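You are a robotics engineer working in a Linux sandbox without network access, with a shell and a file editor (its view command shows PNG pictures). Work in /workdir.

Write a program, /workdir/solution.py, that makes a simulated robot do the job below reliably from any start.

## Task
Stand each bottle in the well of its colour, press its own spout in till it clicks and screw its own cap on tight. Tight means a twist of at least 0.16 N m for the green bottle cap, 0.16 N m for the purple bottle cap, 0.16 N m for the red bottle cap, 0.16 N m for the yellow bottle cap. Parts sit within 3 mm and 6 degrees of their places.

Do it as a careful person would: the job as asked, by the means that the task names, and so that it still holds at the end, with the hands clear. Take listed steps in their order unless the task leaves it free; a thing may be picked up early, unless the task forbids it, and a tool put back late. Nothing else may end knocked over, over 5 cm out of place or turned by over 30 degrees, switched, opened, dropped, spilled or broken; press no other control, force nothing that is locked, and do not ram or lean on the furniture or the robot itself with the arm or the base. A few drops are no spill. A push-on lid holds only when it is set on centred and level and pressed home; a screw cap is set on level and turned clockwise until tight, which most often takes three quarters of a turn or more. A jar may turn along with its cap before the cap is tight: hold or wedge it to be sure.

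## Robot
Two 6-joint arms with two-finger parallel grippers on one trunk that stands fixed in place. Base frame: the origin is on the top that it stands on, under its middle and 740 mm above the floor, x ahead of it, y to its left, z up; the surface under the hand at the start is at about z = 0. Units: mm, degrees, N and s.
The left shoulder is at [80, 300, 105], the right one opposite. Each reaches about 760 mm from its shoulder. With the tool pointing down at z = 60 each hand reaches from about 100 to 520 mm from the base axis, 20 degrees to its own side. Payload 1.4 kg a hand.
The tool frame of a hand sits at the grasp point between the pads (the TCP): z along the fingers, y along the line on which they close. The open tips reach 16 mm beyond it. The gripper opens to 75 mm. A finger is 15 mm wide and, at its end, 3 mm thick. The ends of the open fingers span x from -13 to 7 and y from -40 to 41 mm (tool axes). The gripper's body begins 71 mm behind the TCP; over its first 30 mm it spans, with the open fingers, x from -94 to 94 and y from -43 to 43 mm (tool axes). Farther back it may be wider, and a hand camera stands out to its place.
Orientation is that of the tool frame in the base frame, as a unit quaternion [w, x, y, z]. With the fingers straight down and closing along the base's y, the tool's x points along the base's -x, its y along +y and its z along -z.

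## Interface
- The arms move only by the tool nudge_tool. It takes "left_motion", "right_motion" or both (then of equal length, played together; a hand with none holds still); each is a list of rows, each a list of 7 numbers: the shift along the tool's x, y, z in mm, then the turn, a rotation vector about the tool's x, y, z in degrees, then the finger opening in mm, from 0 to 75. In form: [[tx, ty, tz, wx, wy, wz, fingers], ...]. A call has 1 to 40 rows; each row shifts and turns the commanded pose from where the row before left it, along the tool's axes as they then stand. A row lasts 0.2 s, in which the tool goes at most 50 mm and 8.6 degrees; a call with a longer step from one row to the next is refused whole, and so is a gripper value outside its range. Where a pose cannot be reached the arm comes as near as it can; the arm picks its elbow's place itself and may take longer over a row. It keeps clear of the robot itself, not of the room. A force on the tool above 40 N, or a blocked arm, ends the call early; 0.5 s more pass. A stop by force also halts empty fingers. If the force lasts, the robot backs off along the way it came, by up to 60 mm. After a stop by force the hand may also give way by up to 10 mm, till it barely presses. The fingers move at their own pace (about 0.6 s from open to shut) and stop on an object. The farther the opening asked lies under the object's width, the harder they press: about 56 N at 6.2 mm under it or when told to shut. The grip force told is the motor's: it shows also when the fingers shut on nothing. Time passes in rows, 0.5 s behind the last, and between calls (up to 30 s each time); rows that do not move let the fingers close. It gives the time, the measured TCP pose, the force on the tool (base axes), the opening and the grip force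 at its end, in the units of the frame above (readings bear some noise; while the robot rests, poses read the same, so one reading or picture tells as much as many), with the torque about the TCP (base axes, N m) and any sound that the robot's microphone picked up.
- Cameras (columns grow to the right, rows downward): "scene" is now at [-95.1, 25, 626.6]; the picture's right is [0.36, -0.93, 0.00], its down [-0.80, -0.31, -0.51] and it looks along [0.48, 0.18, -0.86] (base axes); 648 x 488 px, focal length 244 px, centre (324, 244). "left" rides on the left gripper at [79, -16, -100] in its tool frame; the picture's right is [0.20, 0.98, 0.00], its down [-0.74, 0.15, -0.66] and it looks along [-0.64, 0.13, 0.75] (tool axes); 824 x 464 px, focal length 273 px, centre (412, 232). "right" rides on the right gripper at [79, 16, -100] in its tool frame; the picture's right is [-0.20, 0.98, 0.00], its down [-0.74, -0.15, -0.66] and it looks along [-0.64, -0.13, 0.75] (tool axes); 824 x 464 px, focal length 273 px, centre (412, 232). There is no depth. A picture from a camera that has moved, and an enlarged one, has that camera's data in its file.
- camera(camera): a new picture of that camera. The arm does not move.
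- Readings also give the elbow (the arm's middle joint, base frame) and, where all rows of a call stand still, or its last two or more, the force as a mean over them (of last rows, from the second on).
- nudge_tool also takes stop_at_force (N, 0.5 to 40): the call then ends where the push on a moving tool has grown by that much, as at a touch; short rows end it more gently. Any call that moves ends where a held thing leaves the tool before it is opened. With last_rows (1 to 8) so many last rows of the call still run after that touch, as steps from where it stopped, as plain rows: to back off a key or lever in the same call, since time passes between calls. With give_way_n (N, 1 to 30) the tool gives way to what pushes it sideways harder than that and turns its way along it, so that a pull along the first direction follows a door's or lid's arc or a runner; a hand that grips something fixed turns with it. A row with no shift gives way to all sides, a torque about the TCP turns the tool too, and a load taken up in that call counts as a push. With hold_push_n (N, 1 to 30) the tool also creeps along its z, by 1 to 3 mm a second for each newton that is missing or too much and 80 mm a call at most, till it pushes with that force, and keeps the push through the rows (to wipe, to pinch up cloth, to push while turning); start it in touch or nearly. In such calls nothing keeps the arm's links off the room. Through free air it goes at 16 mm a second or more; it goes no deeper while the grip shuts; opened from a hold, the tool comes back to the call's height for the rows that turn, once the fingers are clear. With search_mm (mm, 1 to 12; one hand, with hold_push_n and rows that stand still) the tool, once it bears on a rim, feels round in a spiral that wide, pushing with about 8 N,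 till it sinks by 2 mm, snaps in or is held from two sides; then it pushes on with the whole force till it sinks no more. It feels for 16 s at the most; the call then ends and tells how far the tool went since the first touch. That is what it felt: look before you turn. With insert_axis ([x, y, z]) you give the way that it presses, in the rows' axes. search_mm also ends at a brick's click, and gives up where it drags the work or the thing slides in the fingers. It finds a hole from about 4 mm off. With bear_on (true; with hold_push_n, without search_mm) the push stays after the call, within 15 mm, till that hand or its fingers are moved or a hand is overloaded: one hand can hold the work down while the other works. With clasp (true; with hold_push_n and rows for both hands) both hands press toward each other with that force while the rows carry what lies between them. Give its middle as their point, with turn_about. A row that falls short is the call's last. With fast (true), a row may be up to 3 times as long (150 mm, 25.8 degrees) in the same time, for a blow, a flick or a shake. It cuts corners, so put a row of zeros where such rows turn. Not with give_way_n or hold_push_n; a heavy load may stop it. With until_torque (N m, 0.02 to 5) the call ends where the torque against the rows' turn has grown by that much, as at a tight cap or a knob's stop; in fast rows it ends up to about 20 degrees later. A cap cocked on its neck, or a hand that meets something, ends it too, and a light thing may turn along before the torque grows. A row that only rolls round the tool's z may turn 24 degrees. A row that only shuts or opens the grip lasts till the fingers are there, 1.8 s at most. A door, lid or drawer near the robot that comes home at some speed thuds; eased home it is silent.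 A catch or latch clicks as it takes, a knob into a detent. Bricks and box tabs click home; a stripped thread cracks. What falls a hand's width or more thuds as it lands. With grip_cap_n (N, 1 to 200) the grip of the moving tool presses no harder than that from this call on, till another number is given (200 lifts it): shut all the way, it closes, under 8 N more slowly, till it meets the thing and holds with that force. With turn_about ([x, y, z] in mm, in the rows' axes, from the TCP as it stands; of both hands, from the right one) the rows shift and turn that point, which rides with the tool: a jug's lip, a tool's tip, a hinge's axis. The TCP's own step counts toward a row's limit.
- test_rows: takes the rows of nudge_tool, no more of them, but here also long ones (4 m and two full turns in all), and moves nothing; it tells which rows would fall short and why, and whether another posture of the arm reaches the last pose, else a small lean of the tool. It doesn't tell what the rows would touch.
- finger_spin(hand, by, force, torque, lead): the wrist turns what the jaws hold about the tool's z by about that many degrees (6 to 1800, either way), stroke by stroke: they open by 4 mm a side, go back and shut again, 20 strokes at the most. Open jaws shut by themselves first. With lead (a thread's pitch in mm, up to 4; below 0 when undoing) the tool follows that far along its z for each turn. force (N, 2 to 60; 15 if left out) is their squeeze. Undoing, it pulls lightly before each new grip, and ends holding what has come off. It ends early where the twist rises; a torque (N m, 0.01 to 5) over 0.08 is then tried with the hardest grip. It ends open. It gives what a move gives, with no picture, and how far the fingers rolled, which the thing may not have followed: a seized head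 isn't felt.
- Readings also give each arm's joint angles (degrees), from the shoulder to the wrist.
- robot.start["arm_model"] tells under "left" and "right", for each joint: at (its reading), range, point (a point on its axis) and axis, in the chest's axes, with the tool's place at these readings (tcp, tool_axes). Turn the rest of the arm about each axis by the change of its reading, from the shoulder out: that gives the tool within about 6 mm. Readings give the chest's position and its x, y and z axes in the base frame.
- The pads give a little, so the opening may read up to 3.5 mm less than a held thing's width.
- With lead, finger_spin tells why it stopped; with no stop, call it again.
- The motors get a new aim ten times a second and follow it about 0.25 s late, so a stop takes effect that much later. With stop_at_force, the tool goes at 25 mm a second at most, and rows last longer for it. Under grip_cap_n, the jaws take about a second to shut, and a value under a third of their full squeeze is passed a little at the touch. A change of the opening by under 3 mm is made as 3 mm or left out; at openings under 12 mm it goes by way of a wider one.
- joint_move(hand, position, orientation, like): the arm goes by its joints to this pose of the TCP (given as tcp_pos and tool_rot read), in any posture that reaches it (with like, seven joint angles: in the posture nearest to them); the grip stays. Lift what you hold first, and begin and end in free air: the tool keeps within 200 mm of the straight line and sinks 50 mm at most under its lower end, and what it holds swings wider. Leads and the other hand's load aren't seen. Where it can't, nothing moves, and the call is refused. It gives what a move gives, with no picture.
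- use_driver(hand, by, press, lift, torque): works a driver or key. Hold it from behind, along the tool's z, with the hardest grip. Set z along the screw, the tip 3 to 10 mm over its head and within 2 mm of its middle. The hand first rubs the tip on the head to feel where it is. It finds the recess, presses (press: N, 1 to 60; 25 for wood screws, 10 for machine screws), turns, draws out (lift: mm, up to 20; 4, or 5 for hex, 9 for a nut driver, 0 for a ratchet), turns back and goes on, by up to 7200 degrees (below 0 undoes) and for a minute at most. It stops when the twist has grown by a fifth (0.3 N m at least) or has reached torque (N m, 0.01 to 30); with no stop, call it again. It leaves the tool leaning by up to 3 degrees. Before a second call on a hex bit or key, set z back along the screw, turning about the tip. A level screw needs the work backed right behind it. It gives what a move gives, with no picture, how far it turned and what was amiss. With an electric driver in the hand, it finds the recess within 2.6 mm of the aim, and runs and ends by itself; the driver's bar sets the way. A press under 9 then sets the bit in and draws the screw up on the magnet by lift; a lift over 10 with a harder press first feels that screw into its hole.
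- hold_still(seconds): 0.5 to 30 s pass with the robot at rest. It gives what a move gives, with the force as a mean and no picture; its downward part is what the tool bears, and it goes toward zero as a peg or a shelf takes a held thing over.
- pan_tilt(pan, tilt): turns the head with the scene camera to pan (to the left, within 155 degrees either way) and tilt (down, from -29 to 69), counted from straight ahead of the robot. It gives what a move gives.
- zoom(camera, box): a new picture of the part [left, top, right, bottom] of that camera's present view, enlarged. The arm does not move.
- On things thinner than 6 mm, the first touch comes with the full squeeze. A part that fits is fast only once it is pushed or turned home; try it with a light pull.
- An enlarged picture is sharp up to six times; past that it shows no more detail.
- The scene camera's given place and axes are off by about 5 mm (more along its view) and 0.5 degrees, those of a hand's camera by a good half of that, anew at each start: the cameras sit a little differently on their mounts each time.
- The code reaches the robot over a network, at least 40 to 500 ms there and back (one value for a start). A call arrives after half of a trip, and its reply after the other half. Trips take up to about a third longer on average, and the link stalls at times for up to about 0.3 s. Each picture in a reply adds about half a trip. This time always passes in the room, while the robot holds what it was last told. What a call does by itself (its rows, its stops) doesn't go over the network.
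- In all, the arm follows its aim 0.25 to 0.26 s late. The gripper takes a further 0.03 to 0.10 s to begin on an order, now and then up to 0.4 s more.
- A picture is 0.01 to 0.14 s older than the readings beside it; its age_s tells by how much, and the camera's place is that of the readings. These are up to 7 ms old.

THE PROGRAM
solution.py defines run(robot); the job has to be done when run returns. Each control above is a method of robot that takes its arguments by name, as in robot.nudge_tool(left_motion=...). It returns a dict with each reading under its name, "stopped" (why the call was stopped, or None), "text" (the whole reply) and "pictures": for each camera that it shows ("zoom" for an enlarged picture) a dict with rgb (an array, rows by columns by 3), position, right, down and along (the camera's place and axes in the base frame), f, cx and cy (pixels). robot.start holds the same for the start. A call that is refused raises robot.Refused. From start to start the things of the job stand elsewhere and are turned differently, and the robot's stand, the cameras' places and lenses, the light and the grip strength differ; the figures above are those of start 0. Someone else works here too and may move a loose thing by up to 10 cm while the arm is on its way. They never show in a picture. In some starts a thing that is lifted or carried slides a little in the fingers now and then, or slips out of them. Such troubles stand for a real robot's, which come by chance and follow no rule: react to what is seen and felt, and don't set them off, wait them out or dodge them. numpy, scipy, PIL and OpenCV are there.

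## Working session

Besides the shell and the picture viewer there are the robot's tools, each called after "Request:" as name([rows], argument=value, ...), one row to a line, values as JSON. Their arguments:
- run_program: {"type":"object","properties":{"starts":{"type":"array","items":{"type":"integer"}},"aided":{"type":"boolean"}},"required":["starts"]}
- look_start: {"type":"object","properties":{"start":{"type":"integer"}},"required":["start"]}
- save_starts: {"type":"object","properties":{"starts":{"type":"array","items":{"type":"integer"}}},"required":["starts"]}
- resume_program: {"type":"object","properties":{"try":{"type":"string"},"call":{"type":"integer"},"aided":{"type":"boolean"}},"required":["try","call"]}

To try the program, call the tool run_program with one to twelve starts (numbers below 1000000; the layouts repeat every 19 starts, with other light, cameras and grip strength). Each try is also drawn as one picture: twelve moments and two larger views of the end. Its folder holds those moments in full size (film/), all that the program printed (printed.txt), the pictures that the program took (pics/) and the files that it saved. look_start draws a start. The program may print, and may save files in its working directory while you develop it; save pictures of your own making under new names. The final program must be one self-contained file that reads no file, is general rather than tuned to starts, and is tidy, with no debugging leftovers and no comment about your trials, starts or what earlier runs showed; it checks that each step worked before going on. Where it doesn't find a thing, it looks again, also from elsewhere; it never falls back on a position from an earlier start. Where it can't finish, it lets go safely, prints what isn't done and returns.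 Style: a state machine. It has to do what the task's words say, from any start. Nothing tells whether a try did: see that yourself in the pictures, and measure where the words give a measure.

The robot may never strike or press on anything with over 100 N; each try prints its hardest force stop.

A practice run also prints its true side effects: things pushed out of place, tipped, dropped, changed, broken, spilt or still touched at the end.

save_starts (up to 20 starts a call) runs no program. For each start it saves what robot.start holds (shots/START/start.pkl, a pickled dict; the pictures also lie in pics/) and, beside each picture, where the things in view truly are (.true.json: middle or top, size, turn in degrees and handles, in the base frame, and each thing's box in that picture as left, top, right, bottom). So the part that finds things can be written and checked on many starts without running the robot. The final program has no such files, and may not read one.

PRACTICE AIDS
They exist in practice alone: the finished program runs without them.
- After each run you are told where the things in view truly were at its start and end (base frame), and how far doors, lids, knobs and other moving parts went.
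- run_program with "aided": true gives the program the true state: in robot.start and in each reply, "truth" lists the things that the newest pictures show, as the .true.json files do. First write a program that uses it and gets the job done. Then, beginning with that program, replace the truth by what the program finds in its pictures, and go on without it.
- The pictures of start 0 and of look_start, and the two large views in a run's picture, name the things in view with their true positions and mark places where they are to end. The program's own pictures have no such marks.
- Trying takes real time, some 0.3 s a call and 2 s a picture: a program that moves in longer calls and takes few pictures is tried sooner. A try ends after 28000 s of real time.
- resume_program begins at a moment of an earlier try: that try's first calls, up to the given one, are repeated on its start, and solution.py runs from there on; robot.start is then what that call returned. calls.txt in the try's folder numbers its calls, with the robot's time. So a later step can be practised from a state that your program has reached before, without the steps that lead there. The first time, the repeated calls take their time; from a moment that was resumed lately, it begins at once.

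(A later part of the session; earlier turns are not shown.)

```bash
cd /workdir; sed -n 545,1070p solution.py | head -c 29800
```

```text
    eye = apply(inv(pose), view.pose[:3, 3])
    angle = np.arctan2(eye[1], eye[0]) + np.radians(np.arange(-51, 52, 1.5))
    roughness = []
    for heights in (np.arange(3, 19), np.arange(26, 42)):
        points = np.column_stack([np.tile(16 * np.cos(angle), 16), np.tile(16 * np.sin(angle), 16),
                                  np.repeat(heights, len(angle))])
        pixels = view.project(apply(pose, points))[0].reshape(16, -1, 2)
        own = (sample(view.labels, pixels, cv2.INTER_NEAREST) == cap.bits) & view.shows(pixels)
        lines = sample(view.rgb, pixels).sum(2).reshape(2, 8, -1).mean(1)
        own = own.reshape(2, 8, -1).all(1)
        bends = np.abs(lines[:, :-8] - 2 * lines[:, 4:-4] + lines[:, 8:])[own[:, :-8] & own[:, 4:-4] & own[:, 8:]]
        if len(bends) < 30:
            return 0.0
        roughness.append(np.percentile(bends, 60) + 1)
    return np.log(roughness[0] / roughness[1])


def take_picture(robot, camera, pose, points=None, margin=0.0):
    """A camera's whole picture, or the part that shows the points with a margin, enlarged."""
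    if points is None:
        return robot.camera(camera=camera)['pictures'][camera]
    whole = robot.start['pictures'][camera]
    size = np.array(whole['rgb'].shape[1::-1])
    local = apply(inv(pose), np.atleast_2d(points))
    depth = np.maximum(local[:, 2:], 30)
    low, high = (np.clip(size / 2 + whole['f'] * (local[:, :2] + way) / depth, 0, size) for way in (-margin, margin))
    low, high = low.min(0), high.max(0)
    half = size / 2 * np.clip(((high - low) / size).max(), 1 / 6, 1)
    middle = np.clip((low + high) / 2, half, size - half)
    box = [round(edge) for edge in (*(middle - half), *(middle + half))]
    return robot.zoom(camera=camera, box=box)['pictures']['zoom']


# ---------------------------------------------------------------- what is where

def flipped(part, pose):
    """The same outline with the two ends changed over."""
    return pose @ shift(z=part.shape.height) @ turn(X, 180)


class World:
    def __init__(self):
        self.rack, self.board, self.leaflet = Thing('rack'), Thing('board'), Thing('leaflet')
        self.parts = {(kind, colour): Thing(kind, colour)
                      for kind in ('bottle', 'cap', 'spout') for colour in COLOURS}
        self.wells = {}

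    def things(self):
        return [thing for thing in (self.rack, self.board, self.leaflet, *self.parts.values())
                if thing.pose is not None]

    def missing(self):
        return [thing for thing in (self.rack, self.leaflet, *self.parts.values()) if thing.pose is None]

    def loose(self):
        return [part for part in self.things() if part.colour and not part.placed]

    def obstacles(self):
        """The things to keep off with their poses, the missing ones where they were last."""
        return {thing: thing.pose for thing in self.things()} | {thing: thing.last_pose for thing in self.missing()}

    def of_kind(self, kind):
        return [self.parts[kind, colour] for colour in COLOURS]

    def due(self):
        """The parts whose turn it is: the bottles, then their spouts, then their caps."""
        colours = list(COLOURS)
        for kind in ('bottle', 'spout', 'cap'):
            parts = [self.parts[kind, colour] for colour in colours]
            if any(part.pending and (part.pose is not None or part.searches < 3) for part in parts):
                return [part for part in parts if part.pending]
            colours = [part.colour for part in parts if part.done]
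        return []

    def seat(self, part):
        """The pose in which a part comes to rest at its place, before it is pressed or screwed."""
        bottle = self.parts['bottle', part.colour]
        base = bottle.pose if bottle.placed and part is not bottle else self.rack.pose @ self.wells[part.colour]
        return base @ shift(z=RESTS_AT[part.kind])

    def place(self, part, spin):
        """Notes that a part has gone to its place."""
        part.pose, part.placed = self.seat(part) @ spin, True
        if part.kind == 'bottle':
            sunk = RACK_TOP - WELL_FLOOR + 1
            self.wells[part.colour] = self.wells[part.colour] @ spin
            part.faces = [([prism(18, 18, 2.4, sunk, 69.5)], part.bits)]
            part.blinds = [*part.blinds, prism(18.3, 18.3, 2.4, 0, sunk + 0.5)]
        if part.kind == 'spout':
            part.faces = [(part.shape.pieces[1:], part.bits)]

    def in_the_way(self, part):
        """The loose parts that lie in this one's place."""
        seat = apply(self.seat(part), part.shape.middle)
        return [other for other in self.loose() if other is not part and norm((other.middle - seat)[:2]) < 35]

    def floor(self, point):
        """The height of what a thing at this point would rest on."""
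        x, y, _ = np.abs(apply(inv(self.rack.pose), point))
        if x < 145 and y < 34:
            return WELL_FLOOR if y < 19 and np.abs(x - np.array(WELL_X)).min() < 19 else RACK_TOP
        if self.board.pose is not None and (np.abs(apply(inv(self.board.pose), point))[:2] < (100, 25)).all():
            return self.board.shape.height
        return 0.0

    def find_fixtures(self, view):
        """Finds the rack with the colours of its wells, the leaflet and the spout board."""
        labels = view.labels.copy()
        for thing, bits, least in ((self.rack, WOOD | PAINT, 0.8), (self.leaflet, WOOD | PAINT, 0.7),
                                   (self.board, WOOD, 0.7)):
            patches = blobs(view, labels, bits, 1000) if thing.pose is None else ()
            found = [pose for pixels in patches
                     for pose in likely_poses(view, labels, thing, np.eye(4), pixels, 4000, least)]
            if found:
                thing.pose = max(found, key=lambda pose: probe_shares(view, labels, thing, pose)[0])
                if thing is not self.leaflet:
                    thing.pose = Fit(view, [(thing, thing.pose, LEVEL)], reaches=(8, 5, 3, 2, 1)).poses[0]
                if thing is self.rack:
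                    self.read_tags(view)
            if thing.pose is not None:
                view.wipe(labels, thing.faces, thing.pose, 3)

    def read_tags(self, view):
        points = apply(self.rack.pose @ shift(WELL_X), grid(np.arange(-20, 21, 4), [26, 30], [RACK_TOP]))
        seen = sample(view.labels, view.project(points)[0], cv2.INTER_NEAREST)
        order = max(permutations(COLOURS), key=lambda order: sum(
            (row == COLOURS[colour]).sum() for row, colour in zip(seen, order)))
        self.wells = {colour: shift(x, 0, WELL_FLOOR) for colour, x in zip(order, WELL_X)}
        self.rack.faces[1:] = [([TAG + [x, 0, 0]], COLOURS[colour]) for colour, x in zip(order, WELL_X)]

    def search(self, view, labels, part, pixels):
        """The best way in which the part could lie or stand to make this patch, with a mark.

        The coarser the picture, the more the usual way to rest and the last known one are favoured.
        """
        coarse = np.clip(view.project(view.cast(pixels[:1], 15)[0])[1] / view.f - 0.5, 0, 0.5)
        guesses = [] if part.pose is None else [(part.pose, 0.3 * coarse + 0.02)]
        for height in (0.0, WELL_FLOOR, self.board.shape.height, RACK_TOP):
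            if any(self.floor(point) == height for point in view.cast(RNG.choice(pixels, 12), height + 16)):
                for rest, bonus in zip(part.shape.rests, (0.3 * coarse * (height == 0), 0, -0.08, -0.08)):
                    poses = likely_poses(view, labels, part, shift(z=height) @ rest, pixels, 1500, 0.3)
                    guesses += [(pose, bonus) for pose in poses if self.floor(apply(pose, part.shape.middle)) == height]
        best = 0.0, None
        for pose, bonus in guesses:
            fit = Fit(view, [(part, pose, ON_TABLE)], reaches=(3, 2, 1, 1))
            met, bare = probe_shares(view, labels, part, fit.poses[0])
            explained = covered(view, part, fit.poses[0], pixels)
            mark = fit.agreement[0] + (met + explained) / 2 - bare + bonus
            if met > 0.4 and bare < 0.25 and explained > 0.55 and fit.agreement[0] > 0.25 and mark > best[0]:
                best = mark, fit.poses[0]
        return best

    def unhidden(self, view, part):
        """The picture's labels, taken out where nearer parts of other colours may hide this one."""
        labels = view.labels.copy()
        for other in self.things():
            if other.colour not in (None, part.colour) and view.distance(other) < view.distance(part):
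                view.wipe(labels, [([*other.shape.pieces, *other.shape.blinds], 255)], other.pose, 1.5)
        return labels

    def find_on_bottle(self, view, part):
        """Sees whether a spout or cap that was given up sits on its bottle after all."""
        self.place(part, np.eye(4))
        fit = Fit(view, [(part, part.pose, ON_BOTTLE)], reaches=(3, 2, 1))
        if fit.agreement[0] < 0.45 or probe_shares(view, view.labels, part, fit.poses[0])[0] < 0.55:
            part.forget()

    def could_be_at(self, part, point):
        on_table = (np.abs(apply(inv(self.rack.pose), point)[:2]) < TABLE).all()
        return on_table and (part.pose is None or norm(point - part.middle) < 160)

    def seek(self, view, labels, part):
        """The best mark and pose for a part among the patches that nothing else explains."""
        unexplained = labels.copy()
        if self.leaflet.pose is not None:
            view.wipe(unexplained, self.leaflet.faces, self.leaflet.pose, 3)
        found = [self.search(view, labels, part, pixels)
                 for pixels in blobs(view, unexplained, part.bits, part.shape.radius * part.shape.height / 4)
                 if self.could_be_at(part, view.cast(pixels, part.shape.height / 2).mean(0))]
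        mark, pose = max(found, key=lambda hit: hit[0], default=(0, None))
        return (mark, pose) if mark > 0.9 and self.could_be_at(part, apply(pose, part.shape.middle)) else (0, None)

    def share_out(self, view, labels, rivals):
        """Gives the patches of one colour to these parts, the best match first. Returns those that get none."""
        while rivals:
            hits = {part: self.seek(view, labels, part) for part in rivals}
            winner = max(rivals, key=lambda part: hits[part][0])
            if hits[winner][1] is None:
                break
            self.record(view, winner, hits[winner][1])
            view.wipe(labels, winner.faces, winner.pose, 2)
            rivals = [part for part in rivals if part is not winner]
            for part in rivals:
                if part.pose is not None and norm((part.middle - winner.middle)[:2]) < 20:
                    part.forget()
        return rivals

    def update(self, view, doubted=None, within=np.inf):
        """Finds the loose parts again: first where they were, else round about.

        Parts beyond the given distance are left alone. A doubted part is searched for afresh if all of it is
        in the picture, and given up if its place is bare. A missing part casts doubt on the others of its colour.
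        """
        labels = view.labels.copy()
        view.wipe(labels, self.rack.faces, self.rack.pose, 2)
        short = {thing.colour for thing in self.missing()}
        doubts = [doubted] + [part for part in self.loose()
                              if part.colour in short and view.distance(part) < min(within, 0.8 * part.seen_from)]
        lost = []
        for part in self.parts.values():
            if part.pose is None and part.tries and part.kind != 'bottle' and self.parts['bottle', part.colour].placed:
                self.find_on_bottle(view, part)
            if part.pose is None or part in doubts and view.frames(part):
                lost.append(part)
            elif part.placed or view.distance(part) > within or self.confirm(view, part):
                view.wipe(labels, part.faces, part.pose, 2)
            else:
                lost.append(part)
        for colour in COLOURS:
            for part in self.share_out(view, labels, [part for part in lost if part.colour == colour]):
                if part in doubts and part.pose is not None and not self.confirm(view, part):
                    part.forget()

    def match_rack(self, view, doubt):
        """Fits a camera whose pose is little known to the rack, from several first guesses."""
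        things = [thing for thing in self.things() if thing is not self.leaflet]
        firsts = [likely_step(view, things, spread * doubt) for spread in (1, 1, 1, 2, 2, 4)]
        return max((Fit(view, [(self.rack, self.rack.pose, FIXED)], doubt, (6, 4, 3, 2, 1, 1), first)
                    for first in firsts), key=lambda fit: fit.agreement[0])

    def sight(self, view, doubt, within=0.0, rack_spread=FIXED):
        """Fits the camera together with all that is in plain sight, and keeps the poses within a distance."""
        guesses = []
        for thing in self.things():
            if thing is self.rack:
                guesses.append((thing, thing.pose, rack_spread))
            elif thing.placed and thing.kind == 'bottle':
                guesses.append((thing, self.seat(thing), SEATED))
            elif thing.held is None and not thing.placed and thing is not self.leaflet:
                if probe_shares(view, view.labels, thing, thing.pose)[0] > 0.2:
                    guesses.append((thing, thing.pose, ON_TABLE if view.frames(thing) else CUT_OFF))
        fit = Fit(view, guesses, doubt, (3, 2, 1))
        guesses = [guess for guess, agreement in zip(guesses, fit.agreement)
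                   if agreement > (0.2 if guess[0].placed or guess[0] is self.rack else 0.45)]
        fit = Fit(view, guesses, doubt, (3, 2, 1, 0.6), fit.step)
        for (thing, _, _), pose in zip(guesses, fit.poses):
            if view.distance(thing) < within:
                for part in self.parts.values():
                    if thing.placed and part.placed and part.colour == thing.colour and part is not thing:
                        part.pose = pose @ inv(thing.pose) @ part.pose
                thing.pose = pose
        return fit

    def confirm(self, view, part):
        """Whether the picture shows the part where it was, or hides that place."""
        there = probe_shares(view, view.labels, part, part.pose)[1] < 0.25
        if not there or view.distance(part) < 1.5 * part.seen_from:
            fit = Fit(view, [(part, part.pose, ON_TABLE)], reaches=(5, 3, 2, 1))
            if fit.agreement[0] > 0.6 and probe_shares(view, view.labels, part, fit.poses[0])[0] > 0.85:
                self.record(view, part, fit.poses[0])
                return True
        return there or probe_shares(view, self.unhidden(view, part), part, part.pose)[1] < 0.25

    def record(self, view, part, pose):
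        """Notes a part's pose; which end of a cap is open rests on all the pictures of it."""
        if part.kind == 'cap':
            agrees = 0
            if part.pose is not None and norm(part.middle - apply(pose, part.shape.middle)) < 20:
                agrees = np.round(part.pose[:3, 2] @ pose[:3, 2])
            evidence = rib_contrast(view, part, pose) + agrees * min(part.evidence, 0.6)
            pose, part.evidence = (pose if evidence >= 0 else flipped(part, pose)), abs(evidence)
        part.pose = pose
        part.seen_from = view.distance(part)


# ---------------------------------------------------------------- an arm

LOWEST = np.array([-140, -30, -71, -86.5, -80, -115])           # joint limits, with some reserve
HIGHEST = np.array([140, 112, 80, 86.5, 80, 115])
STIFFNESS = np.array([80, 80, 80, 10, 10, 10])                  # of the joints, N m / rad
STRETCHED = -60.0                                               # with a straighter elbow the arm is unsteady
FOLDED = np.array([0, -20, 12, 82, 0, 0])
SWINGS = np.array([58, 45, 30, 15, 0])                          # outward, to park a folded arm
OPEN = 75.0
MOUNT_DOUBT = np.diag([4, 4, 4, 0.3, 0.3, 0.3])**2

# How far an arm may truly be from its readings: its stand, its joints' zeros, its hand, three
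# sags under its own weight, and what changes from one posture to the next.
ERROR_SPREAD = np.array([12, 12, 4, 0.6, 0.6, 1, 0.5, 1, 1, 3, 3, 3, 3, 3, 3, 1, 1, 1, 0.3, 0.7, 0.4,
                         0.5, 0.5, 0.5, 0.12, 0.12, 0.12])
STAND, ZEROS, HAND, SAG, PASSING = (slice(*ends) for ends in ((0, 6), (6, 12), (12, 18), (18, 21), (21, 27)))


def finger_pieces(width, back=-4.0):
    """The two fingers as convex pieces in the tool's frame, from their tips to z = back."""
    thick, edge = 2.7 + 0.168 * (16 - back), -4.3 - 0.907 * (16 - back)
    corners = np.array([[7, 0, 15.1], [6.1, 0, 16], [6.1, 2.7, 16], [7, 2.7, 15.1], [-4.3, 0, 16], [-4.3, 2.7, 16],
                        [7, 0, back], [7, thick, back], [edge, 0, back], [edge, thick - 1, back]])
    return [(corners + [0, width / 2, 0]) * [1, side, 1] for side in (1, -1)]


def joint_reserve(q):
    return np.nan_to_num(np.minimum(q - LOWEST, HIGHEST - q).min(-1), nan=-99)


def raised(tools, rise, back):
    """The tool lifted, and by a share of that drawn back."""
    way = np.array([0, 0, 1]) - back * tools[..., :3, Z] * [1, 1, 0]
    return shift(*np.moveaxis(way * np.asarray(rise)[..., None], -1, 0)) @ tools


class Arm:
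    """Moves one arm, and learns from its camera where its hand truly is."""

    def __init__(self, robot, side):
        self.robot, self.side = robot, side
        self.sign = 1 if side == 'left' else -1
        self.base = shift(60, 300 * self.sign, 105)
        self.note(robot.start)
        self.aim = self.reading                                 # the commanded pose
        self.aim_known = True
        self.bias = np.zeros(6)                                 # what the joints' aims must lead by
        self.opening, self.heard = OPEN, ''
        self.first_q = self.q
        self.parkings = FOLDED + np.outer(self.sign * SWINGS, np.eye(6)[0])
        self.parking = self.parkings[0]
        picture = robot.start['pictures'][side]
        self.mount = self.given_mount = inv(self.reading) @ camera_pose(picture)
        self.white = white_of(picture['rgb'])
        self.forget_errors()
        self.mount_known = self.calibrated = False
        self.calibrations = 0

    def note(self, reply):
        rotation = Rotation.from_quat(np.roll(reply[self.side + '_tool_rot'], -1))
        self.reply, self.reading = reply, make_pose(rotation, reply[self.side + '_tcp_pos'])

    @property
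    def q(self):
        return solve_chain(inv(self.base) @ self.reading)

    @property
    def pose(self):
        return self.tool(self.q)

    @property
    def aimed_q(self):
        return solve_chain(inv(self.base) @ self.aim)

    @property
    def width(self):
        return self.reply[self.side + '_grip_width']

    @property
    def parked(self):
        return np.abs(self.q - self.parking).max() < 5

    def joint_errors(self, q, errors):
        shoulder, pitch, yaw = np.radians([q[..., 1], q[..., 1:4].sum(-1), q[..., 4]])
        sag = np.zeros_like(q)
        sag[..., [1, 3, 4]] = np.stack([np.sin(shoulder), np.cos(pitch) * np.cos(yaw), np.sin(pitch) * np.sin(yaw)], -1)
        return errors[ZEROS] + sag * np.insert(errors[SAG], [0, 1, 3], 0)

    def frames(self, q, errors=None):
        """The true frames of upper arm, forearm, wrist and tool at these joint readings."""
        errors = self.errors if errors is None else errors
        *links, tool = self.base @ twist(errors[STAND]) @ np.array(chain(q + self.joint_errors(q, errors)))
        return *links, tool @ twist(errors[HAND] + errors[PASSING])

    def tool(self, q, errors=None):
        return self.frames(q, errors)[3]

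    def solids(self, q):
        upper, fore, _, tool = self.frames(q)
        return [solid(60, 60, 0, 320, 60, upper), solid(165, 45, -40, 105, 0, fore @ shift(125)),
                solid(105, 65, -270, 18, 0, tool @ shift(-5))]

    def joints(self, pose):
        """The joint readings at which the tool truly has this pose."""
        stand, hand = self.base @ twist(self.errors[STAND]), twist(self.errors[HAND] + self.errors[PASSING])
        q = solve_chain(inv(stand) @ pose @ inv(hand))
        return q - self.joint_errors(q - self.joint_errors(q, self.errors), self.errors)

    def camera_doubt(self, q):
        """How the camera's pose depends on the arm's errors, and its covariance."""
        poses = np.array([self.tool(q, self.errors + step) @ self.mount
                          for step in np.vstack([0 * self.errors, 0.01 * np.eye(len(self.errors))])])
        slope = untwist(poses[1:] @ inv(poses[0]))
        slope[:, :3] = poses[1:, :3, 3] - poses[0, :3, 3]
        slope = slope.T / 0.01
        return slope, slope @ self.covariance @ slope.T

    def forget_errors(self):
        self.errors, self.covariance = np.zeros(len(ERROR_SPREAD)), np.diag(ERROR_SPREAD**2)

    def forget_posture(self):
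        self.errors[PASSING] = self.covariance[PASSING] = self.covariance[:, PASSING] = 0
        drift = 0.0002 * ERROR_SPREAD**2
        drift[PASSING] = ERROR_SPREAD[PASSING]**2
        self.covariance += np.diag(drift)

    def learn(self, fit):
        """Takes in where a picture showed the camera to be (a Kalman update)."""
        slope, doubt = self.camera_doubt(self.q)
        gain = self.covariance @ slope.T @ inv(doubt)
        self.errors += gain @ fit.step
        self.covariance -= gain @ (doubt - fit.covariance) @ gain.T

    def find_mount(self):
        """Finds how the camera sits on the hand from the fingertips' outline, if that is clear."""
        fingers = Thing('fingers')
        fingers.faces = [(finger_pieces(self.width, -25), DARK)]
        picture = take_picture(self.robot, self.side, self.mount, np.vstack(finger_pieces(self.width, 6)), 7)
        view = View(picture, self.white, self.mount)
        fits = [Fit(view, [(fingers, np.eye(4), FIXED)], MOUNT_DOUBT, (4, 3, 2, 1, 0.5, 0.5), first)
                for first in np.vstack([np.zeros(6), 4 * np.eye(6)[:3], -4 * np.eye(6)[:3]])]
        best = max(fits, key=lambda fit: fit.agreement[0])
        if best.agreement[0] > 0.6:
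            self.mount, self.mount_known = best.camera, True

    def sees(self, q, point):
        """In which of the postures the point is well within the camera's picture."""
        x, y, z = apply(inv(self.tool(q) @ self.mount), point).T
        return (np.abs(x) < 1.3 * z) & (np.abs(y) < 0.7 * z)

    def view(self, points=None, margin=0.0):
        """A picture from the hand, enlarged to the given points and a margin round them."""
        picture = take_picture(self.robot, self.side, self.pose @ self.mount, points, margin)
        self.reading = camera_pose(picture) @ inv(self.given_mount)
        view = View(picture, self.white, self.pose @ self.mount)
        view.wipe(view.labels, [(finger_pieces(self.width, -50), DARK | PLAIN)], self.pose, 1)
        return view

    def command(self, path, openings=None, **options):
        """Sends joint aims, one to a row. Says whether all rows were played."""
        poses = self.base @ chain(path)[3]
        openings = np.broadcast_to(self.opening if openings is None else openings, len(poses))
        self.opening = float(openings[-1])
        steps = untwist(inv(np.concatenate([[self.aim], poses[:-1]])) @ poses)
        rows = np.column_stack([steps, openings]).tolist()
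        for first in range(0, len(rows), 40):
            self.note(self.robot.nudge_tool(**{self.side + '_motion': rows[first:first + 40]}, **options))
            self.heard += self.reply.get('heard') or ''
            if self.reply['stopped'] or any('out of reach' in key for key in self.reply):
                self.aim, self.aim_known = self.reading, False
                return False
        self.aim = poses[-1]
        return True

    def rows_through(self, corners, pace=25.0):
        """Joint aims from the present one through the corners, at most `pace` mm apart."""
        rows = [self.aimed_q]
        for corner in corners:
            poses = chain(np.linspace(rows[-1], corner, 9))[3]
            steps = untwist(inv(poses[:-1]) @ poses[1:])
            count = 8 * max(norm(steps[:, :3]).max() / pace, norm(steps[:, 3:]).max() / 7.5)
            count = max(count, np.abs(corner - rows[-1]).max() / 7.5, 1)
            rows += list(np.linspace(rows[-1], corner, int(np.ceil(count)) + 1)[1:])
        return np.array(rows[1:])

    def move(self, corners, pace=25.0):
        if joint_reserve(np.array(corners)).min() < -5:
            raise Trouble(f'a pose is out of the {self.side} arm\'s reach')
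        if not self.command(self.rows_through(list(corners) + [corners[-1]], pace)):
            raise Trouble(f'the {self.side} arm was stopped: {self.reply["stopped"] or "out of reach"}')

    def follow(self, path, pace=25.0):
        """Travels along a planned way, resting a moment at each corner."""
        self.bias = np.zeros(6)
        self.move(np.repeat(path, 2, 0), pace)
        if not self.aim_known:
            goal = self.base @ chain(path[-1])[3]
            self.note(self.robot.joint_move(
                hand=self.side, position=goal[:3, 3].tolist(),
                orientation=np.roll(Rotation.from_matrix(goal[:3, :3]).as_quat(), 1).tolist()))
            self.aim, self.aim_known = goal, True

    def slide(self, goal, pace=8.0):
        """Moves the tool along a straight line."""
        start = self.tool(self.aimed_q - self.bias)
        step = untwist(inv(start) @ goal)
        if norm(step[:3]) > 90 or norm(step[3:]) > 20:
            raise Trouble(f'the {self.side} hand is not where it should be')
        shares = np.linspace(0, 1, int(norm(step[:3]) / pace) + 2)[1:]
        self.move(self.joints(np.array([start @ twist(share * step) for share in shares])) + self.bias, 2 * pace)

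    def settle(self, goal, tolerance, tries=8):
        """Works the tool onto a pose against the joints' friction, by damped least squares."""
        weights = np.array([1, 1, 1, 3, 3, 3])
        for _ in range(tries):
            miss = untwist(inv(self.pose) @ goal)
            if norm(miss[:3]) < tolerance and norm(miss[3:]) < 0.7:
                break
            slope = weights * untwist(inv(self.pose) @ self.tool(self.q + 0.01 * np.eye(6))) / 0.01
            step = np.linalg.solve(slope @ slope.T + 0.5 * np.eye(6), slope @ (weights * miss))
            self.bias = np.clip(self.bias + 0.6 * step / max(1, np.abs(step).max() / 2), -2.5, 2.5)
            self.move([self.joints(goal) + self.bias])

    def lead_for(self, q, force):
        """How far the joints' aims must lead for the tool to push with this force."""
        moved = self.tool(q + 0.01 * np.eye(6))[:, :3, 3] - self.tool(q)[:3, 3]
        return np.degrees(np.asarray(force) @ (moved.T / np.radians(0.01) / 1000) / STIFFNESS)

    def twist_about(self, point):
        """The torque that the hand feels about the vertical through a point."""
        lever = (self.pose[:3, 3] - point) / 1000
        return self.reply[self.side + '_moment'][Z] + np.cross(lever, self.reply[self.side + '_mean force'])[Z]

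    def relax(self):
        """Takes the aim back to where the hand is, so that it doesn't jump when it lets go."""
        self.bias = np.zeros(6)
        self.move([self.q])

    def lift(self):
        """Goes up from wherever the hand is, or up and back, as far as it can reach."""
        start = max(self.pose, self.tool(self.aimed_q - self.bias), key=lambda pose: pose[Z, 3])
        for rise, back in grid([35, 15], [0, 0.5, 1.5]):
            goal = raised(start, rise, back)
            if joint_reserve(self.joints(goal)) > -1.5:
                return self.slide(goal)

    def grip(self, opening, **options):
        if abs(opening - self.opening) > 2.9 or options:
            self.command([self.aimed_q] * 3, opening, **options)
```

```bash
cd /workdir; sed -n 1070,1556p solution.py | head -c 29900
```

```text
# ---------------------------------------------------------------- planning

FAR = 40.0                      # clearances are not told apart beyond this
OWN_GAP = 10.0                  # the robot keeps this far from itself
BRUSH = 4.0                     # a finger may push a light part this far aside
INWARD = 97.0                   # swung farther in, an arm is shut in behind the head's mast
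JOINT_TRAVEL = np.array([6, 5, 4, 3, 2.5, 1.2])                 # rough mm for each degree
FULL_GRIP = 200                 # N; as hard as the fingers can
TIP_GRIP = 20                   # N; a harder grip may squeeze a round neck out of the fingertips


def hand_spheres(sign, opening):
    """Spheres (x, y, z, radius) that cover a hand, in the tool's frame."""
    spheres = []
    for z in (14.6, 10, 4, -4, -14, -26, -40, -56):
        radius = np.interp(z, (-56, -15, 16), (13, 5, 1.3))
        edge = -4.3 - 0.907 * (16 - z) if z > -50 else -98
        spheres += [[x, side * (opening / 2 + radius), z, radius] for side in (1, -1)
                    for x in np.linspace(edge + 1.3 * radius, 7 - radius, 3 + (z < -20))]
    spheres += [[x, y, -76, 14] for x in (-84, -58, -32, -5) for y in (-38, 0, 38)]
    spheres += [[x, -sign * y, -107, 12] for x, y in ((10, 6), (35, 10), (60, 14))]
    camera = shift(87, -sign * 17, -109) @ turn(Z, -11.5 * sign) @ turn(Y, -41)
    spheres += [[*corner, 6.5] for corner in apply(camera, grid(*[[-7, 7]] * 3))]
    return np.array(spheres + [[-44, 0, -108, 36], [-44, 0, -160, 40]])


LINK_SPHERES = (np.array([[0, 0, 160, 45], [0, 0, 210, 50], [0, 0, 264, 62]]),
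                np.array([[60, 0, 55, 42], [125, 0, 60, 38], [185, 0, 60, 38]]),
                np.array([[0, 0, 0, 45], [74, 0, 50, 40]]))


def robot_solids():
    """The head's mast with its foot, and the stands of the arms."""
    leaning = shift(z=100) @ turn(Y, -12)
    solids = [solid(50, 50, 0, 62, 50), solid(32, 32, 0, 700, 32), solid(20, 20, 0, 600, 20, leaning)]
    for y in (300, -300):
        solids += [solid(42, 105, 0, 22, 0, shift(60, y)), solid(60, 60, 0, 140, 60, shift(65, y))]
    return solids


def skin(shape):
    """Points all over a part, as spheres without size."""
    points = [apply(at, prism(half[0], half[1], corner, -half[2] * share, half[2] * share)[3::6])
              for at, half, corner in shape.solids for share in ((1, 0.33) if half[2] > 15 else (1,))]
    return np.insert(np.vstack(points), 3, 0, 1)


class Space:
    """The room that one arm has to move in, with a part in its hand or not."""

    def __init__(self, world, arm, other_arm, changes=None, load=None):
        """`changes` gives other poses for some things, or None to leave them out."""
        self.arm, self.load = arm, load
        self.solids = [(at, np.add(half, OWN_GAP), corner + OWN_GAP) for at, half, corner in robot_solids() + other_arm]
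        for thing, pose in {**world.obstacles(), **(changes or {})}.items():
            if pose is not None and thing.held is None:
                self.solids += [(pose @ at, half, corner) for at, half, corner in thing.shape.solids]
        if world.rack.pose is not None:
            self.solids.append(solid(2000, 200, 0, 2000, 0, world.rack.pose @ shift(y=-WALL - 200)))

    def distances(self, centres, radii):
        """From each sphere to the nearest solid."""
        points, radii = centres.reshape(-1, 3), np.broadcast_to(radii, centres.shape[:-1]).ravel()
        gaps = np.full(len(points), FAR)
        low, high = (points - radii[:, None] - FAR).T.copy(), (points + radii[:, None] + FAR).T.copy()
        for at, half, corner in self.solids:
            extent = np.abs(at[:3, :3]) @ half
            near = np.flatnonzero(low[Z] < at[Z, 3] + extent[Z])
            for axis in (X, Y):
                near = near[(low[axis, near] < at[axis, 3] + extent[axis])
                            & (high[axis, near] > at[axis, 3] - extent[axis])]
            if len(near):
                over = np.abs((points[near] - at[:3, 3]) @ at[:3, :3]) - half
                flat = over[:, :2] + corner
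                aside = norm(np.maximum(flat, 0)) + np.minimum(flat.max(1), 0) - corner
                outside = np.hypot(np.maximum(aside, 0), np.maximum(over[:, Z], 0))
                inside = np.minimum(np.maximum(aside, over[:, Z]), 0)
                gaps[near] = np.minimum(gaps[near], outside + inside - radii[near])
        return gaps.reshape(centres.shape[:-1])

    def clearances(self, q, opening):
        """For each posture, the gap to the things and the robot itself, and the gap to the table."""
        frames = self.arm.frames(q)
        hand = hand_spheres(self.arm.sign, opening)
        if self.load is not None:
            points = skin(self.load.shape)
            hand = np.vstack([hand, np.column_stack([apply(self.load.held, points[:, :3]), points[:, 3]])])
        spheres = (*LINK_SPHERES, hand)
        centres = np.concatenate([apply(frame, group[:, :3]) for frame, group in zip(frames, spheres)], 1)
        radii = np.vstack(spheres)[:, 3]
        beside = apply(inv(frames[0]) @ frames[3], hand[:, :3])
        beside[..., Z] -= np.clip(beside[..., Z], 0, 264)
        own = (norm(beside) - hand[:, 3] - 45 - OWN_GAP).min(1)
        return np.minimum(self.distances(centres, radii).min(1), own), (centres[..., Z] - radii).min(1)

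    def gaps(self, q, opening):
        """For each posture, the least gap; far below 0 where it isn't allowed at all."""
        gaps = np.full(len(q), -99.0)
        allowed = joint_reserve(q) > -1
        if self.load is not None and self.load.kind == 'bottle':
            allowed[allowed] = tilt(self.arm.tool(q[allowed]) @ self.load.held) < max(16, tilt(self.load.pose) + 5)
        if allowed.any():
            gaps[allowed] = np.minimum(*self.clearances(q[allowed], opening))
        return gaps

    def route(self, goal, opening, gap):
        """Joint-space corners of a free way to the goal, or None. Near its ends the gap may be less."""
        ends = np.array([np.clip(self.arm.q, LOWEST, HIGHEST), goal])
        end_gaps, end_places = self.gaps(ends, opening), self.arm.tool(ends)[:, :3, 3]
        if end_gaps[1] < 0:
            return None

        def free(q):
            away = norm(self.arm.tool(q)[:, None, :3, 3] - end_places)
            return self.gaps(q, opening) >= np.minimum(gap, (end_gaps - 1 + 0.15 * away).min(1))

        def joined(a, b):
            return free(np.linspace(a, b, int(norm((b - a) * JOINT_TRAVEL) / 10) + 3)).all()

        if joined(*ends):
            return ends[1:]
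        for count in (60, 150, 300):
            shares = np.clip(RNG.uniform(-0.3, 1.3, (12 * count, 1)), 0, 1)
            spread = RNG.uniform(0.1, 1, shares.shape) * [14, 18, 22, 28, 22, 30] * (count / 60)**0.4
            nodes = ends[0] + shares * (ends[1] - ends[0])
            nodes[::4, 1:5] = FOLDED[1:5]
            nodes += spread * (RNG.normal(size=spread.shape) - [0, 0.4, 0, 0, 0, 0])
            nodes = np.vstack([ends, nodes[free(nodes)][:count]])
            lengths = norm((nodes[:, None] - nodes) * JOINT_TRAVEL) + 25
            checked = set()
            for _ in range(2 * count):
                distance, before = dijkstra(lengths, indices=0, return_predecessors=True)
                if np.isinf(distance[1]):
                    break
                way = [1]
                while way[0]:
                    way.insert(0, before[way[0]])
                for a, b in zip(way, way[1:]):
                    if (a, b) not in checked and not joined(nodes[a], nodes[b]):
                        lengths[a, b] = lengths[b, a] = np.inf
                        break
                    checked.add((a, b))
                else:
                    return nodes[way[1:]]
        return None


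class Hold:
    """A way to hold a part: the tool's pose in the part's frame, at each spin that comes to the same.

    The hand may come to it rolled; the part then has to be tipped into the hold.
    The span is what the open fingers have to pass, if that is more than the width they close on.
    """

    def __init__(self, width, tool, spins, cost=0.0, skew_cost=1 / 8, roll=0.0, span=None, grip=FULL_GRIP):
        self.width, self.span, self.spins, self.roll, self.grip = width, span or width, spins, roll, grip
        self.cost, self.skew_cost = cost, skew_cost
        self.held, self.tools = inv(tool), turn(Z, spins) @ tool @ turn(Z, roll)


def pinch(height, depth, lean, across=1.0):
    """The fingers close on a part's axis at a height, `depth` along them. A lean above 0 puts the camera low."""
    return shift(z=height) @ turn(Y, 180 - lean) @ shift(-across, 0, -depth)


def end_pinches(length, depth, across=1.0):
    return [shift(z=length / 2) @ turn(X, way) @ shift(-across, 0, -depth) for way in (90, -90)]


ANY_SPIN, SQUARE_SPINS = np.arange(0, 360, 15), np.arange(0, 360, 90)
# Rolled to one side, the camera clears the table with the hand nearly level, which reaches farthest.
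FAR_REACHES = ((82, 70, 0), (82, 77, 0), (85, 80.6, 0),
               (85, 84.3, 18), (85, 84.3, -18), (85, 86.8, 25), (85, 86.8, -25))
FLAT_LEANS = np.array([-155, -150, -145, -140, -130, 130, 140, 145, 150, 155])

# Holds with which a part can be fitted, and further ones that serve only to lay it elsewhere.
HOLDS = {
    'bottle': [Hold(36, pinch(57, 0, lean, -2), SQUARE_SPINS, abs(lean - 25) / 30) for lean in range(-90, 91, 10)]
    + [Hold(36, pinch(50, 6, lean), SQUARE_SPINS, 4.5) for lean in range(-90, 91, 10) if abs(lean) > 20],
    'spout': [Hold(20.4, pinch(15.5, 10, lean), ANY_SPIN, abs(lean - 65) / 25) for lean in range(0, 121, 10)]
    + [Hold(20.4, pinch(max(15.5, 9.2 - 0.14 * lean), 10, lean), ANY_SPIN, 2.5 + abs(lean + 55) / 20)
       for lean in range(-70, 0, 10)],
    'cap': [Hold(32, pinch(height, 5, lean), ANY_SPIN, cost + min(abs(lean - 60), 45 + abs(lean + 55)) / 30, skew_cost)
            for height, cost, skew_cost in ((29, 0, 1 / 2), (24, 0.3, 1 / 6)) for lean in range(-120, 121, 10)]}
SPARE_HOLDS = {
    'bottle': [Hold(21.5, turn(Z, spin) @ pinch(height, depth, lean), SQUARE_SPINS, cost, roll=roll, grip=TIP_GRIP)
               for height, lean, roll in FAR_REACHES for depth, cost in ((10, 4), (12, 6.5), (14, 10), (16, 15))
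               for spin in range(0, 90, 6)]
    + [Hold(21.5, turn(Z, spin) @ pinch(81, 9, lean), SQUARE_SPINS, 3 + abs(lean - 30) / 40)
       for lean in range(10, 91, 10) for spin in range(0, 90, 15)]
    + [Hold(36, pinch(height, depth, lean), SQUARE_SPINS, 5) for height, depth in ((15, 8), (35, 8), (58, 12))
       for lean in range(-165, 166, 15) if abs(lean) > 10],
    'spout': [Hold(20.4, pinch(14.5, depth, lean), ANY_SPIN, depth / 4)
              for lean in (*FLAT_LEANS, *(FLAT_LEANS + 180), -115, -95, -80) for depth in (11, 15)]
    + [Hold(10, pinch(21.5, 15, lean), ANY_SPIN, 4) for lean in range(-30, 31, 15)]
    + [Hold(13.5, pinch(4, 12, lean), ANY_SPIN, 5, span=20.4) for lean in range(-150, 151, 15) if abs(lean) > 50]
    + [Hold(32, tool, ANY_SPIN, 5, 1 / 3) for depth in (10, 14) for tool in end_pinches(32, depth)],
    'cap': [Hold(32, pinch(height, depth, lean), ANY_SPIN, depth - 8, 1 / 2 if depth > 11 else 1 / 8)
            for lean in (*FLAT_LEANS, *(FLAT_LEANS + 180))
            for height, depth in ((3, 14), (7, 11), (22, 11), (37, 11), (41, 14))]
    + [Hold(44, turn(Z, spin) @ tool, ANY_SPIN, 3 + depth / 6 + across / 5, depth / 100)
       for depth, across in ((5, 1), (12, 1), (18, 1), (16, 7), (22, 7), (16, 11), (22, 11))
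       for tool in end_pinches(44, depth, across) for spin in (0, 5, 10)]}
PRESS_HOLDS = [Hold(0, pinch(18.8, 16, lean, 3), ANY_SPIN, abs(lean - 10) / 5) for lean in range(5, 36, 5)]
SCREW_HOLDS = [Hold(32, pinch(28, 4, lean), ANY_SPIN, abs(lean - 15) / 10) for lean in range(10, 41, 5)]
RISES, SCREW_RISES = np.array([0, 8, 20, 35]), np.array([-10, 6, 20, 32])
SKEWS = np.array([0, -12, 12, -24, 24])                         # a part turns square as the fingers close
# To leave the hand room, a part may be let go a little above the table, or aslant: it rights itself.
WAYS_DOWN = [(drop, 0) for drop in range(0, 15, 3)] + [(drop, slant) for drop in (3, 12, 21) for slant in (-12, 12)]


def hold_costs(space, poses, holds, rises=RISES, back=0.5, spares=(14, 7), most_roll=35):
    """What each hold costs at each spin, for a part at these poses, and the opening to come with."""
    tools = poses[..., None, None, :, :] @ np.array([hold.tools for hold in holds])
    roll = np.degrees(np.arcsin(np.minimum(np.abs(tools[..., Z, Y]), 1)))
    q = np.full(roll.shape + (len(rises), 6), np.nan)
    level = (roll < most_roll) & (tools[..., Z, Z] < 0.3)
    q[level] = space.arm.joints(raised(tools[level][:, None], rises, back))
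    reserve = joint_reserve(q).min(-1)
    widths = np.array([[hold.span] for hold in holds]) + 0 * roll
    costs, openings = np.full(roll.shape, np.inf), np.zeros(roll.shape)
    for width in np.unique(widths):
        for spare in spares:
            rest = (widths == width) & (reserve > 0.5) & (costs > 3)
            if rest.any():
                gap, table = (gaps.reshape(-1, len(rises)).min(1)
                              for gaps in space.clearances(q[rest].reshape(-1, 6), width + spare))
                cost = np.where((gap > 0) & (table > 0.5), 12 / spare + 8 * np.exp(-np.abs(gap) / 4), np.inf)
                openings[rest] = np.where(cost < costs[rest], width + spare, openings[rest])
                costs[rest] = np.minimum(cost, costs[rest])
    swing, yaw, wring = (q[..., 0, joint] for joint in (0, 4, 5))
    strain = (yaw / 70)**2 + (wring / 130)**2 + np.maximum(STRETCHED + 3 - q[..., 2].min(-1), 0) / 3
    strain += np.clip(-space.arm.sign * swing - INWARD, 0, 15)
    return costs + 3 * np.exp(-np.maximum(reserve, 0) / 4) + roll / 8 + np.nan_to_num(strain), openings


def lookouts(space, points, height, count, least_dip):
    """Free postures, all above a height, in which the hand's camera looks down on one of the points."""
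    around = turn(Z, RNG.uniform(0, 360, count)) @ turn(X, 90 + RNG.uniform(least_dip, 90, count))
    around = around @ turn(Z, RNG.uniform(0, 360, count))
    aside = turn(X, RNG.uniform(-28, -10, count)) @ turn(Y, RNG.uniform(-20, 20, count))
    cameras = shift(*RNG.choice(points, count).T) @ around @ shift(z=-RNG.uniform(150, 330, count)) @ aside
    q = space.arm.joints(cameras @ inv(space.arm.mount))
    q = q[(joint_reserve(q) > 3) & (space.arm.sign * q[:, 0] > -INWARD)]
    return q[(np.transpose(space.clearances(q, OPEN)) > (35, height)).all(1)] if len(q) else q


class Move:
    """A part's way in one hand: how it is taken, and where it is set down."""

    def __init__(self, cost, part, arm, hold, tool, opening):
        self.cost, self.part, self.arm, self.hold, self.tool, self.opening = cost, part, arm, hold, tool, opening
        self.goal = None                                        # None stands for the part's own place
        self.drop = 0                                           # how far above its goal it is let go
        self.troubles = 0


def cheapest(moves):
    return min((move for move in moves if move and move.cost < np.inf), key=lambda move: move.cost, default=None)


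class Planner:
    """Chooses what to move next, with which arm and hold."""

    def __init__(self, world, arms):
        self.world, self.arms = world, arms
        self.failed = []                                        # moves that did not work out

    @property
    def able(self):
        return [arm for arm in self.arms if arm.calibrated]

    def other(self, arm):
        return self.arms[1 - self.arms.index(arm)]

    def space(self, arm, changes=None, load=None, now=False):
        """The arm's room, with the other arm where it is now or else parked."""
        other = self.other(arm)
        return Space(self.world, arm, other.solids(other.q if now else other.parking), changes, load)

    def parking(self, arm):
        """The folded posture farthest out that leaves enough room."""
        return arm.parkings[np.minimum(self.space(arm).gaps(arm.parkings, OPEN), 15).argmax()]

    def filled_rack(self):
        return {bottle: self.world.seat(bottle) for bottle in self.world.of_kind('bottle') if not bottle.placed}

    def picks(self, arm, part, holds, changes=None, skews=SKEWS[:1], like=None):
        """The best way to take the part with each of the holds; one like a given move is preferred."""
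        changes = changes or {}
        poses = shift(*part.middle) @ turn(Z, skews) @ shift(*-part.middle) @ part.pose
        costs, openings = hold_costs(self.space(arm, {**changes, part: None}), poses[:1], holds)
        if len(skews) > 1:
            more = hold_costs(self.space(arm, changes), poses[1:], holds, spares=(16, 24))
            askew = np.outer(np.abs(skews[1:]), [hold.skew_cost for hold in holds])[..., None]
            askew[askew > 9] = np.inf
            costs, openings = np.vstack([costs, more[0] + askew]), np.vstack([openings, more[1]])
        tools = poses[:, None, None] @ np.array([hold.tools for hold in holds])
        for move in self.failed:
            if move.part is part and move.arm is arm:
                apart = tools - move.tool
                costs += 3 * (norm(apart[..., :3, :3]).max(-1) < 0.3) * (norm(apart[..., :3, 3]) < 15)
        if like:
            costs += np.minimum(8 * norm((tools - like.tool)[..., :3, :3]).max(-1), 2)
        moves = []
        for i, hold in enumerate(holds):
            skew, spin = np.unravel_index(costs[:, i].argmin(), costs[:, i].shape)
            best = skew, i, spin
            moves.append(Move(costs[best] + hold.cost, part, arm, hold, tools[best], openings[best]))
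        return moves

    def any_picks(self, part, changes=None):
        """Ways to take the part at all, the best first. If need be, the fingers may brush a light part aside."""
        def found(holds, skews, brushed):
            return sorted((move for arm in self.able
                           for move in self.picks(arm, part, holds, {**brushed, **(changes or {})}, skews)
                           if move.cost < np.inf), key=lambda move: move.cost)

        ways = {other: other.middle - part.middle for other in self.world.loose() if other.kind != 'bottle'}
        aside = {other: shift(*BRUSH * way / norm(way)) @ other.pose for other, way in ways.items()
                 if 0 < norm(way) < 70}
        moves, all_holds = found(HOLDS[part.kind], SKEWS[:1], {}), HOLDS[part.kind] + SPARE_HOLDS[part.kind]
        if not moves or moves[0].cost > 6:
            moves = found(all_holds, SKEWS, {})
        if aside and (not moves or moves[0].cost > 12):
            moves = found(all_holds, SKEWS, aside)
        return moves

    def seat_costs(self, arm, part, holds, changes=None):
        """What it costs to fit the part with each hold at each spin, and the opening to leave with.

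        It costs more where another bottle hides the place from the hand's camera.
        """
        changes, seat = {**(changes or {}), part: None}, self.world.seat(part)
        rises = np.linspace(0, WAY_IN[part.kind] + 12, 5)
        costs, openings = hold_costs(self.space(arm, changes), seat, holds, rises, 0)
        mouth = shift(z=WAY_IN[part.kind]) @ seat
        cameras = mouth @ np.array([hold.tools for hold in holds]) @ arm.mount
        sight_lines = np.linspace(cameras[..., :3, 3], mouth[:3, 3], 9)[1:-2]
        around = self.space(arm, {**changes, self.world.parts['bottle', part.colour]: None, self.world.rack: None})
        return costs + 4 * (around.distances(sight_lines, 6).min(0) < 0), openings

    def direct(self, part, like=None):
        """The best move that brings the part straight to its place."""
        if self.world.in_the_way(part):
            return None
        holds, moves = HOLDS[part.kind], []
        for arm in [like.arm] if like else self.able:
            seat_costs = self.seat_costs(arm, part, holds)[0].min(1)
            holds_left = [hold for hold, cost in zip(holds, seat_costs) if cost < np.inf]
            if holds_left:
                picks = self.picks(arm, part, holds_left, skews=SKEWS[:3], like=like)
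                for move, cost in zip(picks, seat_costs[seat_costs < np.inf]):
                    move.cost += cost
                    moves.append(move)
        return cheapest(moves)

    def spots(self, part):
        """Free poses on the table to lay a part down in, each with the cost of fitting it from there."""
        places = self.world.rack.pose @ shift(*RNG.uniform((-280, -200), (280, 200), (1200, 2)).T)
        changes = {part: None}
        room = self.space(self.arms[0], changes).distances(places[:, :3, 3] + [0, 0, 15], 45)
        poses = places[np.argsort(-np.minimum(room, 20), kind='stable')[:min(400, (room > 0).sum())]]
        unusual = 0.6 * (tilt(part.pose) > 45) if part.kind == 'bottle' else 0.15
        rests = RNG.choice(part.shape.rests[:2], len(poses), p=(1 - unusual, unusual))
        poses = poses @ turn(Z, RNG.choice(ANY_SPIN, len(poses))) @ rests
        changes = {**self.filled_rack(), part: None}
        costs = 25 + norm(poses[:, :2, 3] - self.world.rack.pose[:2, 3] / 2) / 30
        for arm in self.able:
            holds = HOLDS[part.kind]
            seat_costs = self.seat_costs(arm, part, holds, changes)[0].min(1) + [hold.cost for hold in holds]
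            best = [i for i in np.argsort(seat_costs)[:10] if seat_costs[i] < np.inf]
            if best:
                picks, _ = hold_costs(self.space(arm, changes), poses, [holds[i] for i in best],
                                      spares=(14,), most_roll=10)
                costs = np.minimum(costs, (picks.min(2) + seat_costs[best]).min(1))
        return poses, costs + 2 * (part.kind == 'spout') * (tilt(poses) < 1)

    def best_spot(self, arm, part, hold, spots):
        poses, costs = spots
        laying, _ = hold_costs(self.space(arm, {part: None}), poses, [hold], spares=(10,), most_roll=27)
        costs = costs + laying.min((1, 2))
        return costs.min(), poses[costs.argmin()]

    def unloading(self, move, hold):
        """Where to lay down a part as it is truly held, from how high, and the hold to reckon with for that."""
        choices = [] if move.goal is None else [(move.goal[None], np.zeros(1))]
        choices.append(self.spots(move.part))
        middle = apply(hold.held, move.part.shape.middle)
        for drop, slant in WAYS_DOWN:
            slanted = Hold(hold.width, inv(nudged(hold.held, slant * np.eye(6)[3 + Y], middle)), hold.spins)
            for poses, costs in choices:
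                cost, pose = self.best_spot(move.arm, move.part, slanted, (shift(z=drop) @ poses, costs))
                if cost < np.inf:
                    return shift(z=-drop) @ pose, drop, slanted
        raise Trouble(f'the {move.part.name} cannot be laid down as it is held')

    def staged(self, part):
        """The best move that lays the part down where it is easier to take."""
        moves = self.any_picks(part)
        moves = moves[:6] + moves[6::max(1, len(moves) // 8)]
        spots = moves and self.spots(part)
        for move in moves:
            cost, move.goal = self.best_spot(move.arm, part, move.hold, spots)
            move.cost += cost
        return cheapest(moves)

    def revised(self, old):
        """The move planned again, for the same hand, with its part where it is now."""
        if old.goal is None:
            return self.direct(old.part, old)
        move = cheapest(self.picks(old.arm, old.part, [old.hold], skews=SKEWS, like=old))
        if move and move.cost < 14:
            move.goal = old.goal
        else:
            move = self.staged(old.part)
        return move if move and move.arm is old.arm else None

    def hopeful(self, part):
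        """A move for a part that seems just out of reach, if it were nearer. The hand's look will tell."""
        if self.any_picks(part):
            return None
        pose = part.pose
        way = min(((arm.base - pose)[:2, 3] for arm in self.able), key=norm)
        part.pose = shift(*12 * way / norm(way)) @ pose
        move, part.pose = self.staged(part), pose
        return move

    def pressing(self, spout):
        """The best way to come down on a spout's flange from above."""
        moves = []
        for arm in self.able:
            costs, _ = hold_costs(self.space(arm, {spout: None}), spout.pose, PRESS_HOLDS, RISES[:3], 0, (13,))
            for hold, row in zip(PRESS_HOLDS, costs):
                moves.append(Move(row.min() + hold.cost + arm.parked, spout, arm, hold,
                                  spout.pose @ hold.tools[row.argmin()], 13))
        return cheapest(moves)

    def screwing(self, cap):
        """The best way to turn a cap in strokes; the move's tool is at the start of one."""
        moves = []
        for arm in self.able:
            costs, _ = hold_costs(self.space(arm, {cap: None}), cap.pose, SCREW_HOLDS, SCREW_RISES, 0, (12,))
            for steps in (2, 3, 4, 6, 8, 10, 12):
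                worst = np.max([np.roll(costs, step, 1) for step in range(steps + 1)], 0)
                for hold, row in zip(SCREW_HOLDS, worst):
                    moves.append(Move(row.min() + hold.cost + arm.parked + 24 / steps, cap, arm, hold,
                                      cap.pose @ hold.tools[row.argmin()], 44))
                    moves[-1].stroke = steps * ANY_SPIN[1]
        return cheapest(moves)

    def hemmed_in(self, part):
        """Whether the part will be much harder to take once the bottles stand in the rack."""
        later = cheapest(self.any_picks(part, self.filled_rack()))
        if later and later.cost < 7:
            return False
        now = cheapest(self.any_picks(part))
        return now and (not later or later.cost > now.cost + 2)

    def blockers(self, part):
        """The loose parts that keep the hands from this one, the nearest first."""
        distances = {other: norm((other.middle - part.middle)[:2]) for other in self.world.loose() if other is not part}
        near = [other for other in sorted(distances, key=distances.get) if distances[other] < 110 and other.tries < 3]
        return near if not self.any_picks(part) and self.any_picks(part, dict.fromkeys(near)) else []

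    def choose(self, parts):
        """The next move toward fitting one of these parts, or None."""
        for part in self.world.loose() if parts[0].kind == 'bottle' else ():
            if part.kind != 'bottle' and part.pending and self.hemmed_in(part) and (move := self.staged(part)):
                return move
        move = cheapest(self.direct(part) for part in parts)
        if move and move.cost < 13:
            return move
        free = [move.part] if move else [part for part in parts if not self.world.in_the_way(part)]
        move = cheapest([move, *map(self.staged, free)])
        if move:
            return move
        others = [other for part in parts for other in self.world.in_the_way(part) if other.pending]
        others += [other for part in parts + others for other in self.blockers(part)]
        clearing = next(filter(None, map(self.staged, others)), None)
        return clearing or next(filter(None, map(self.hopeful, parts)), None)


# ---------------------------------------------------------------- the job

SCENE_DOUBT = np.diag([4, 4, 7, 0.5, 0.5, 0.5])**2
```

```bash
cd /workdir; cp solution.py dev/sol_082_final.py; md5sum solution.py
```

```text
b35f4adf68cbb5608b5dcdc8fc26bea6  solution.py
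```

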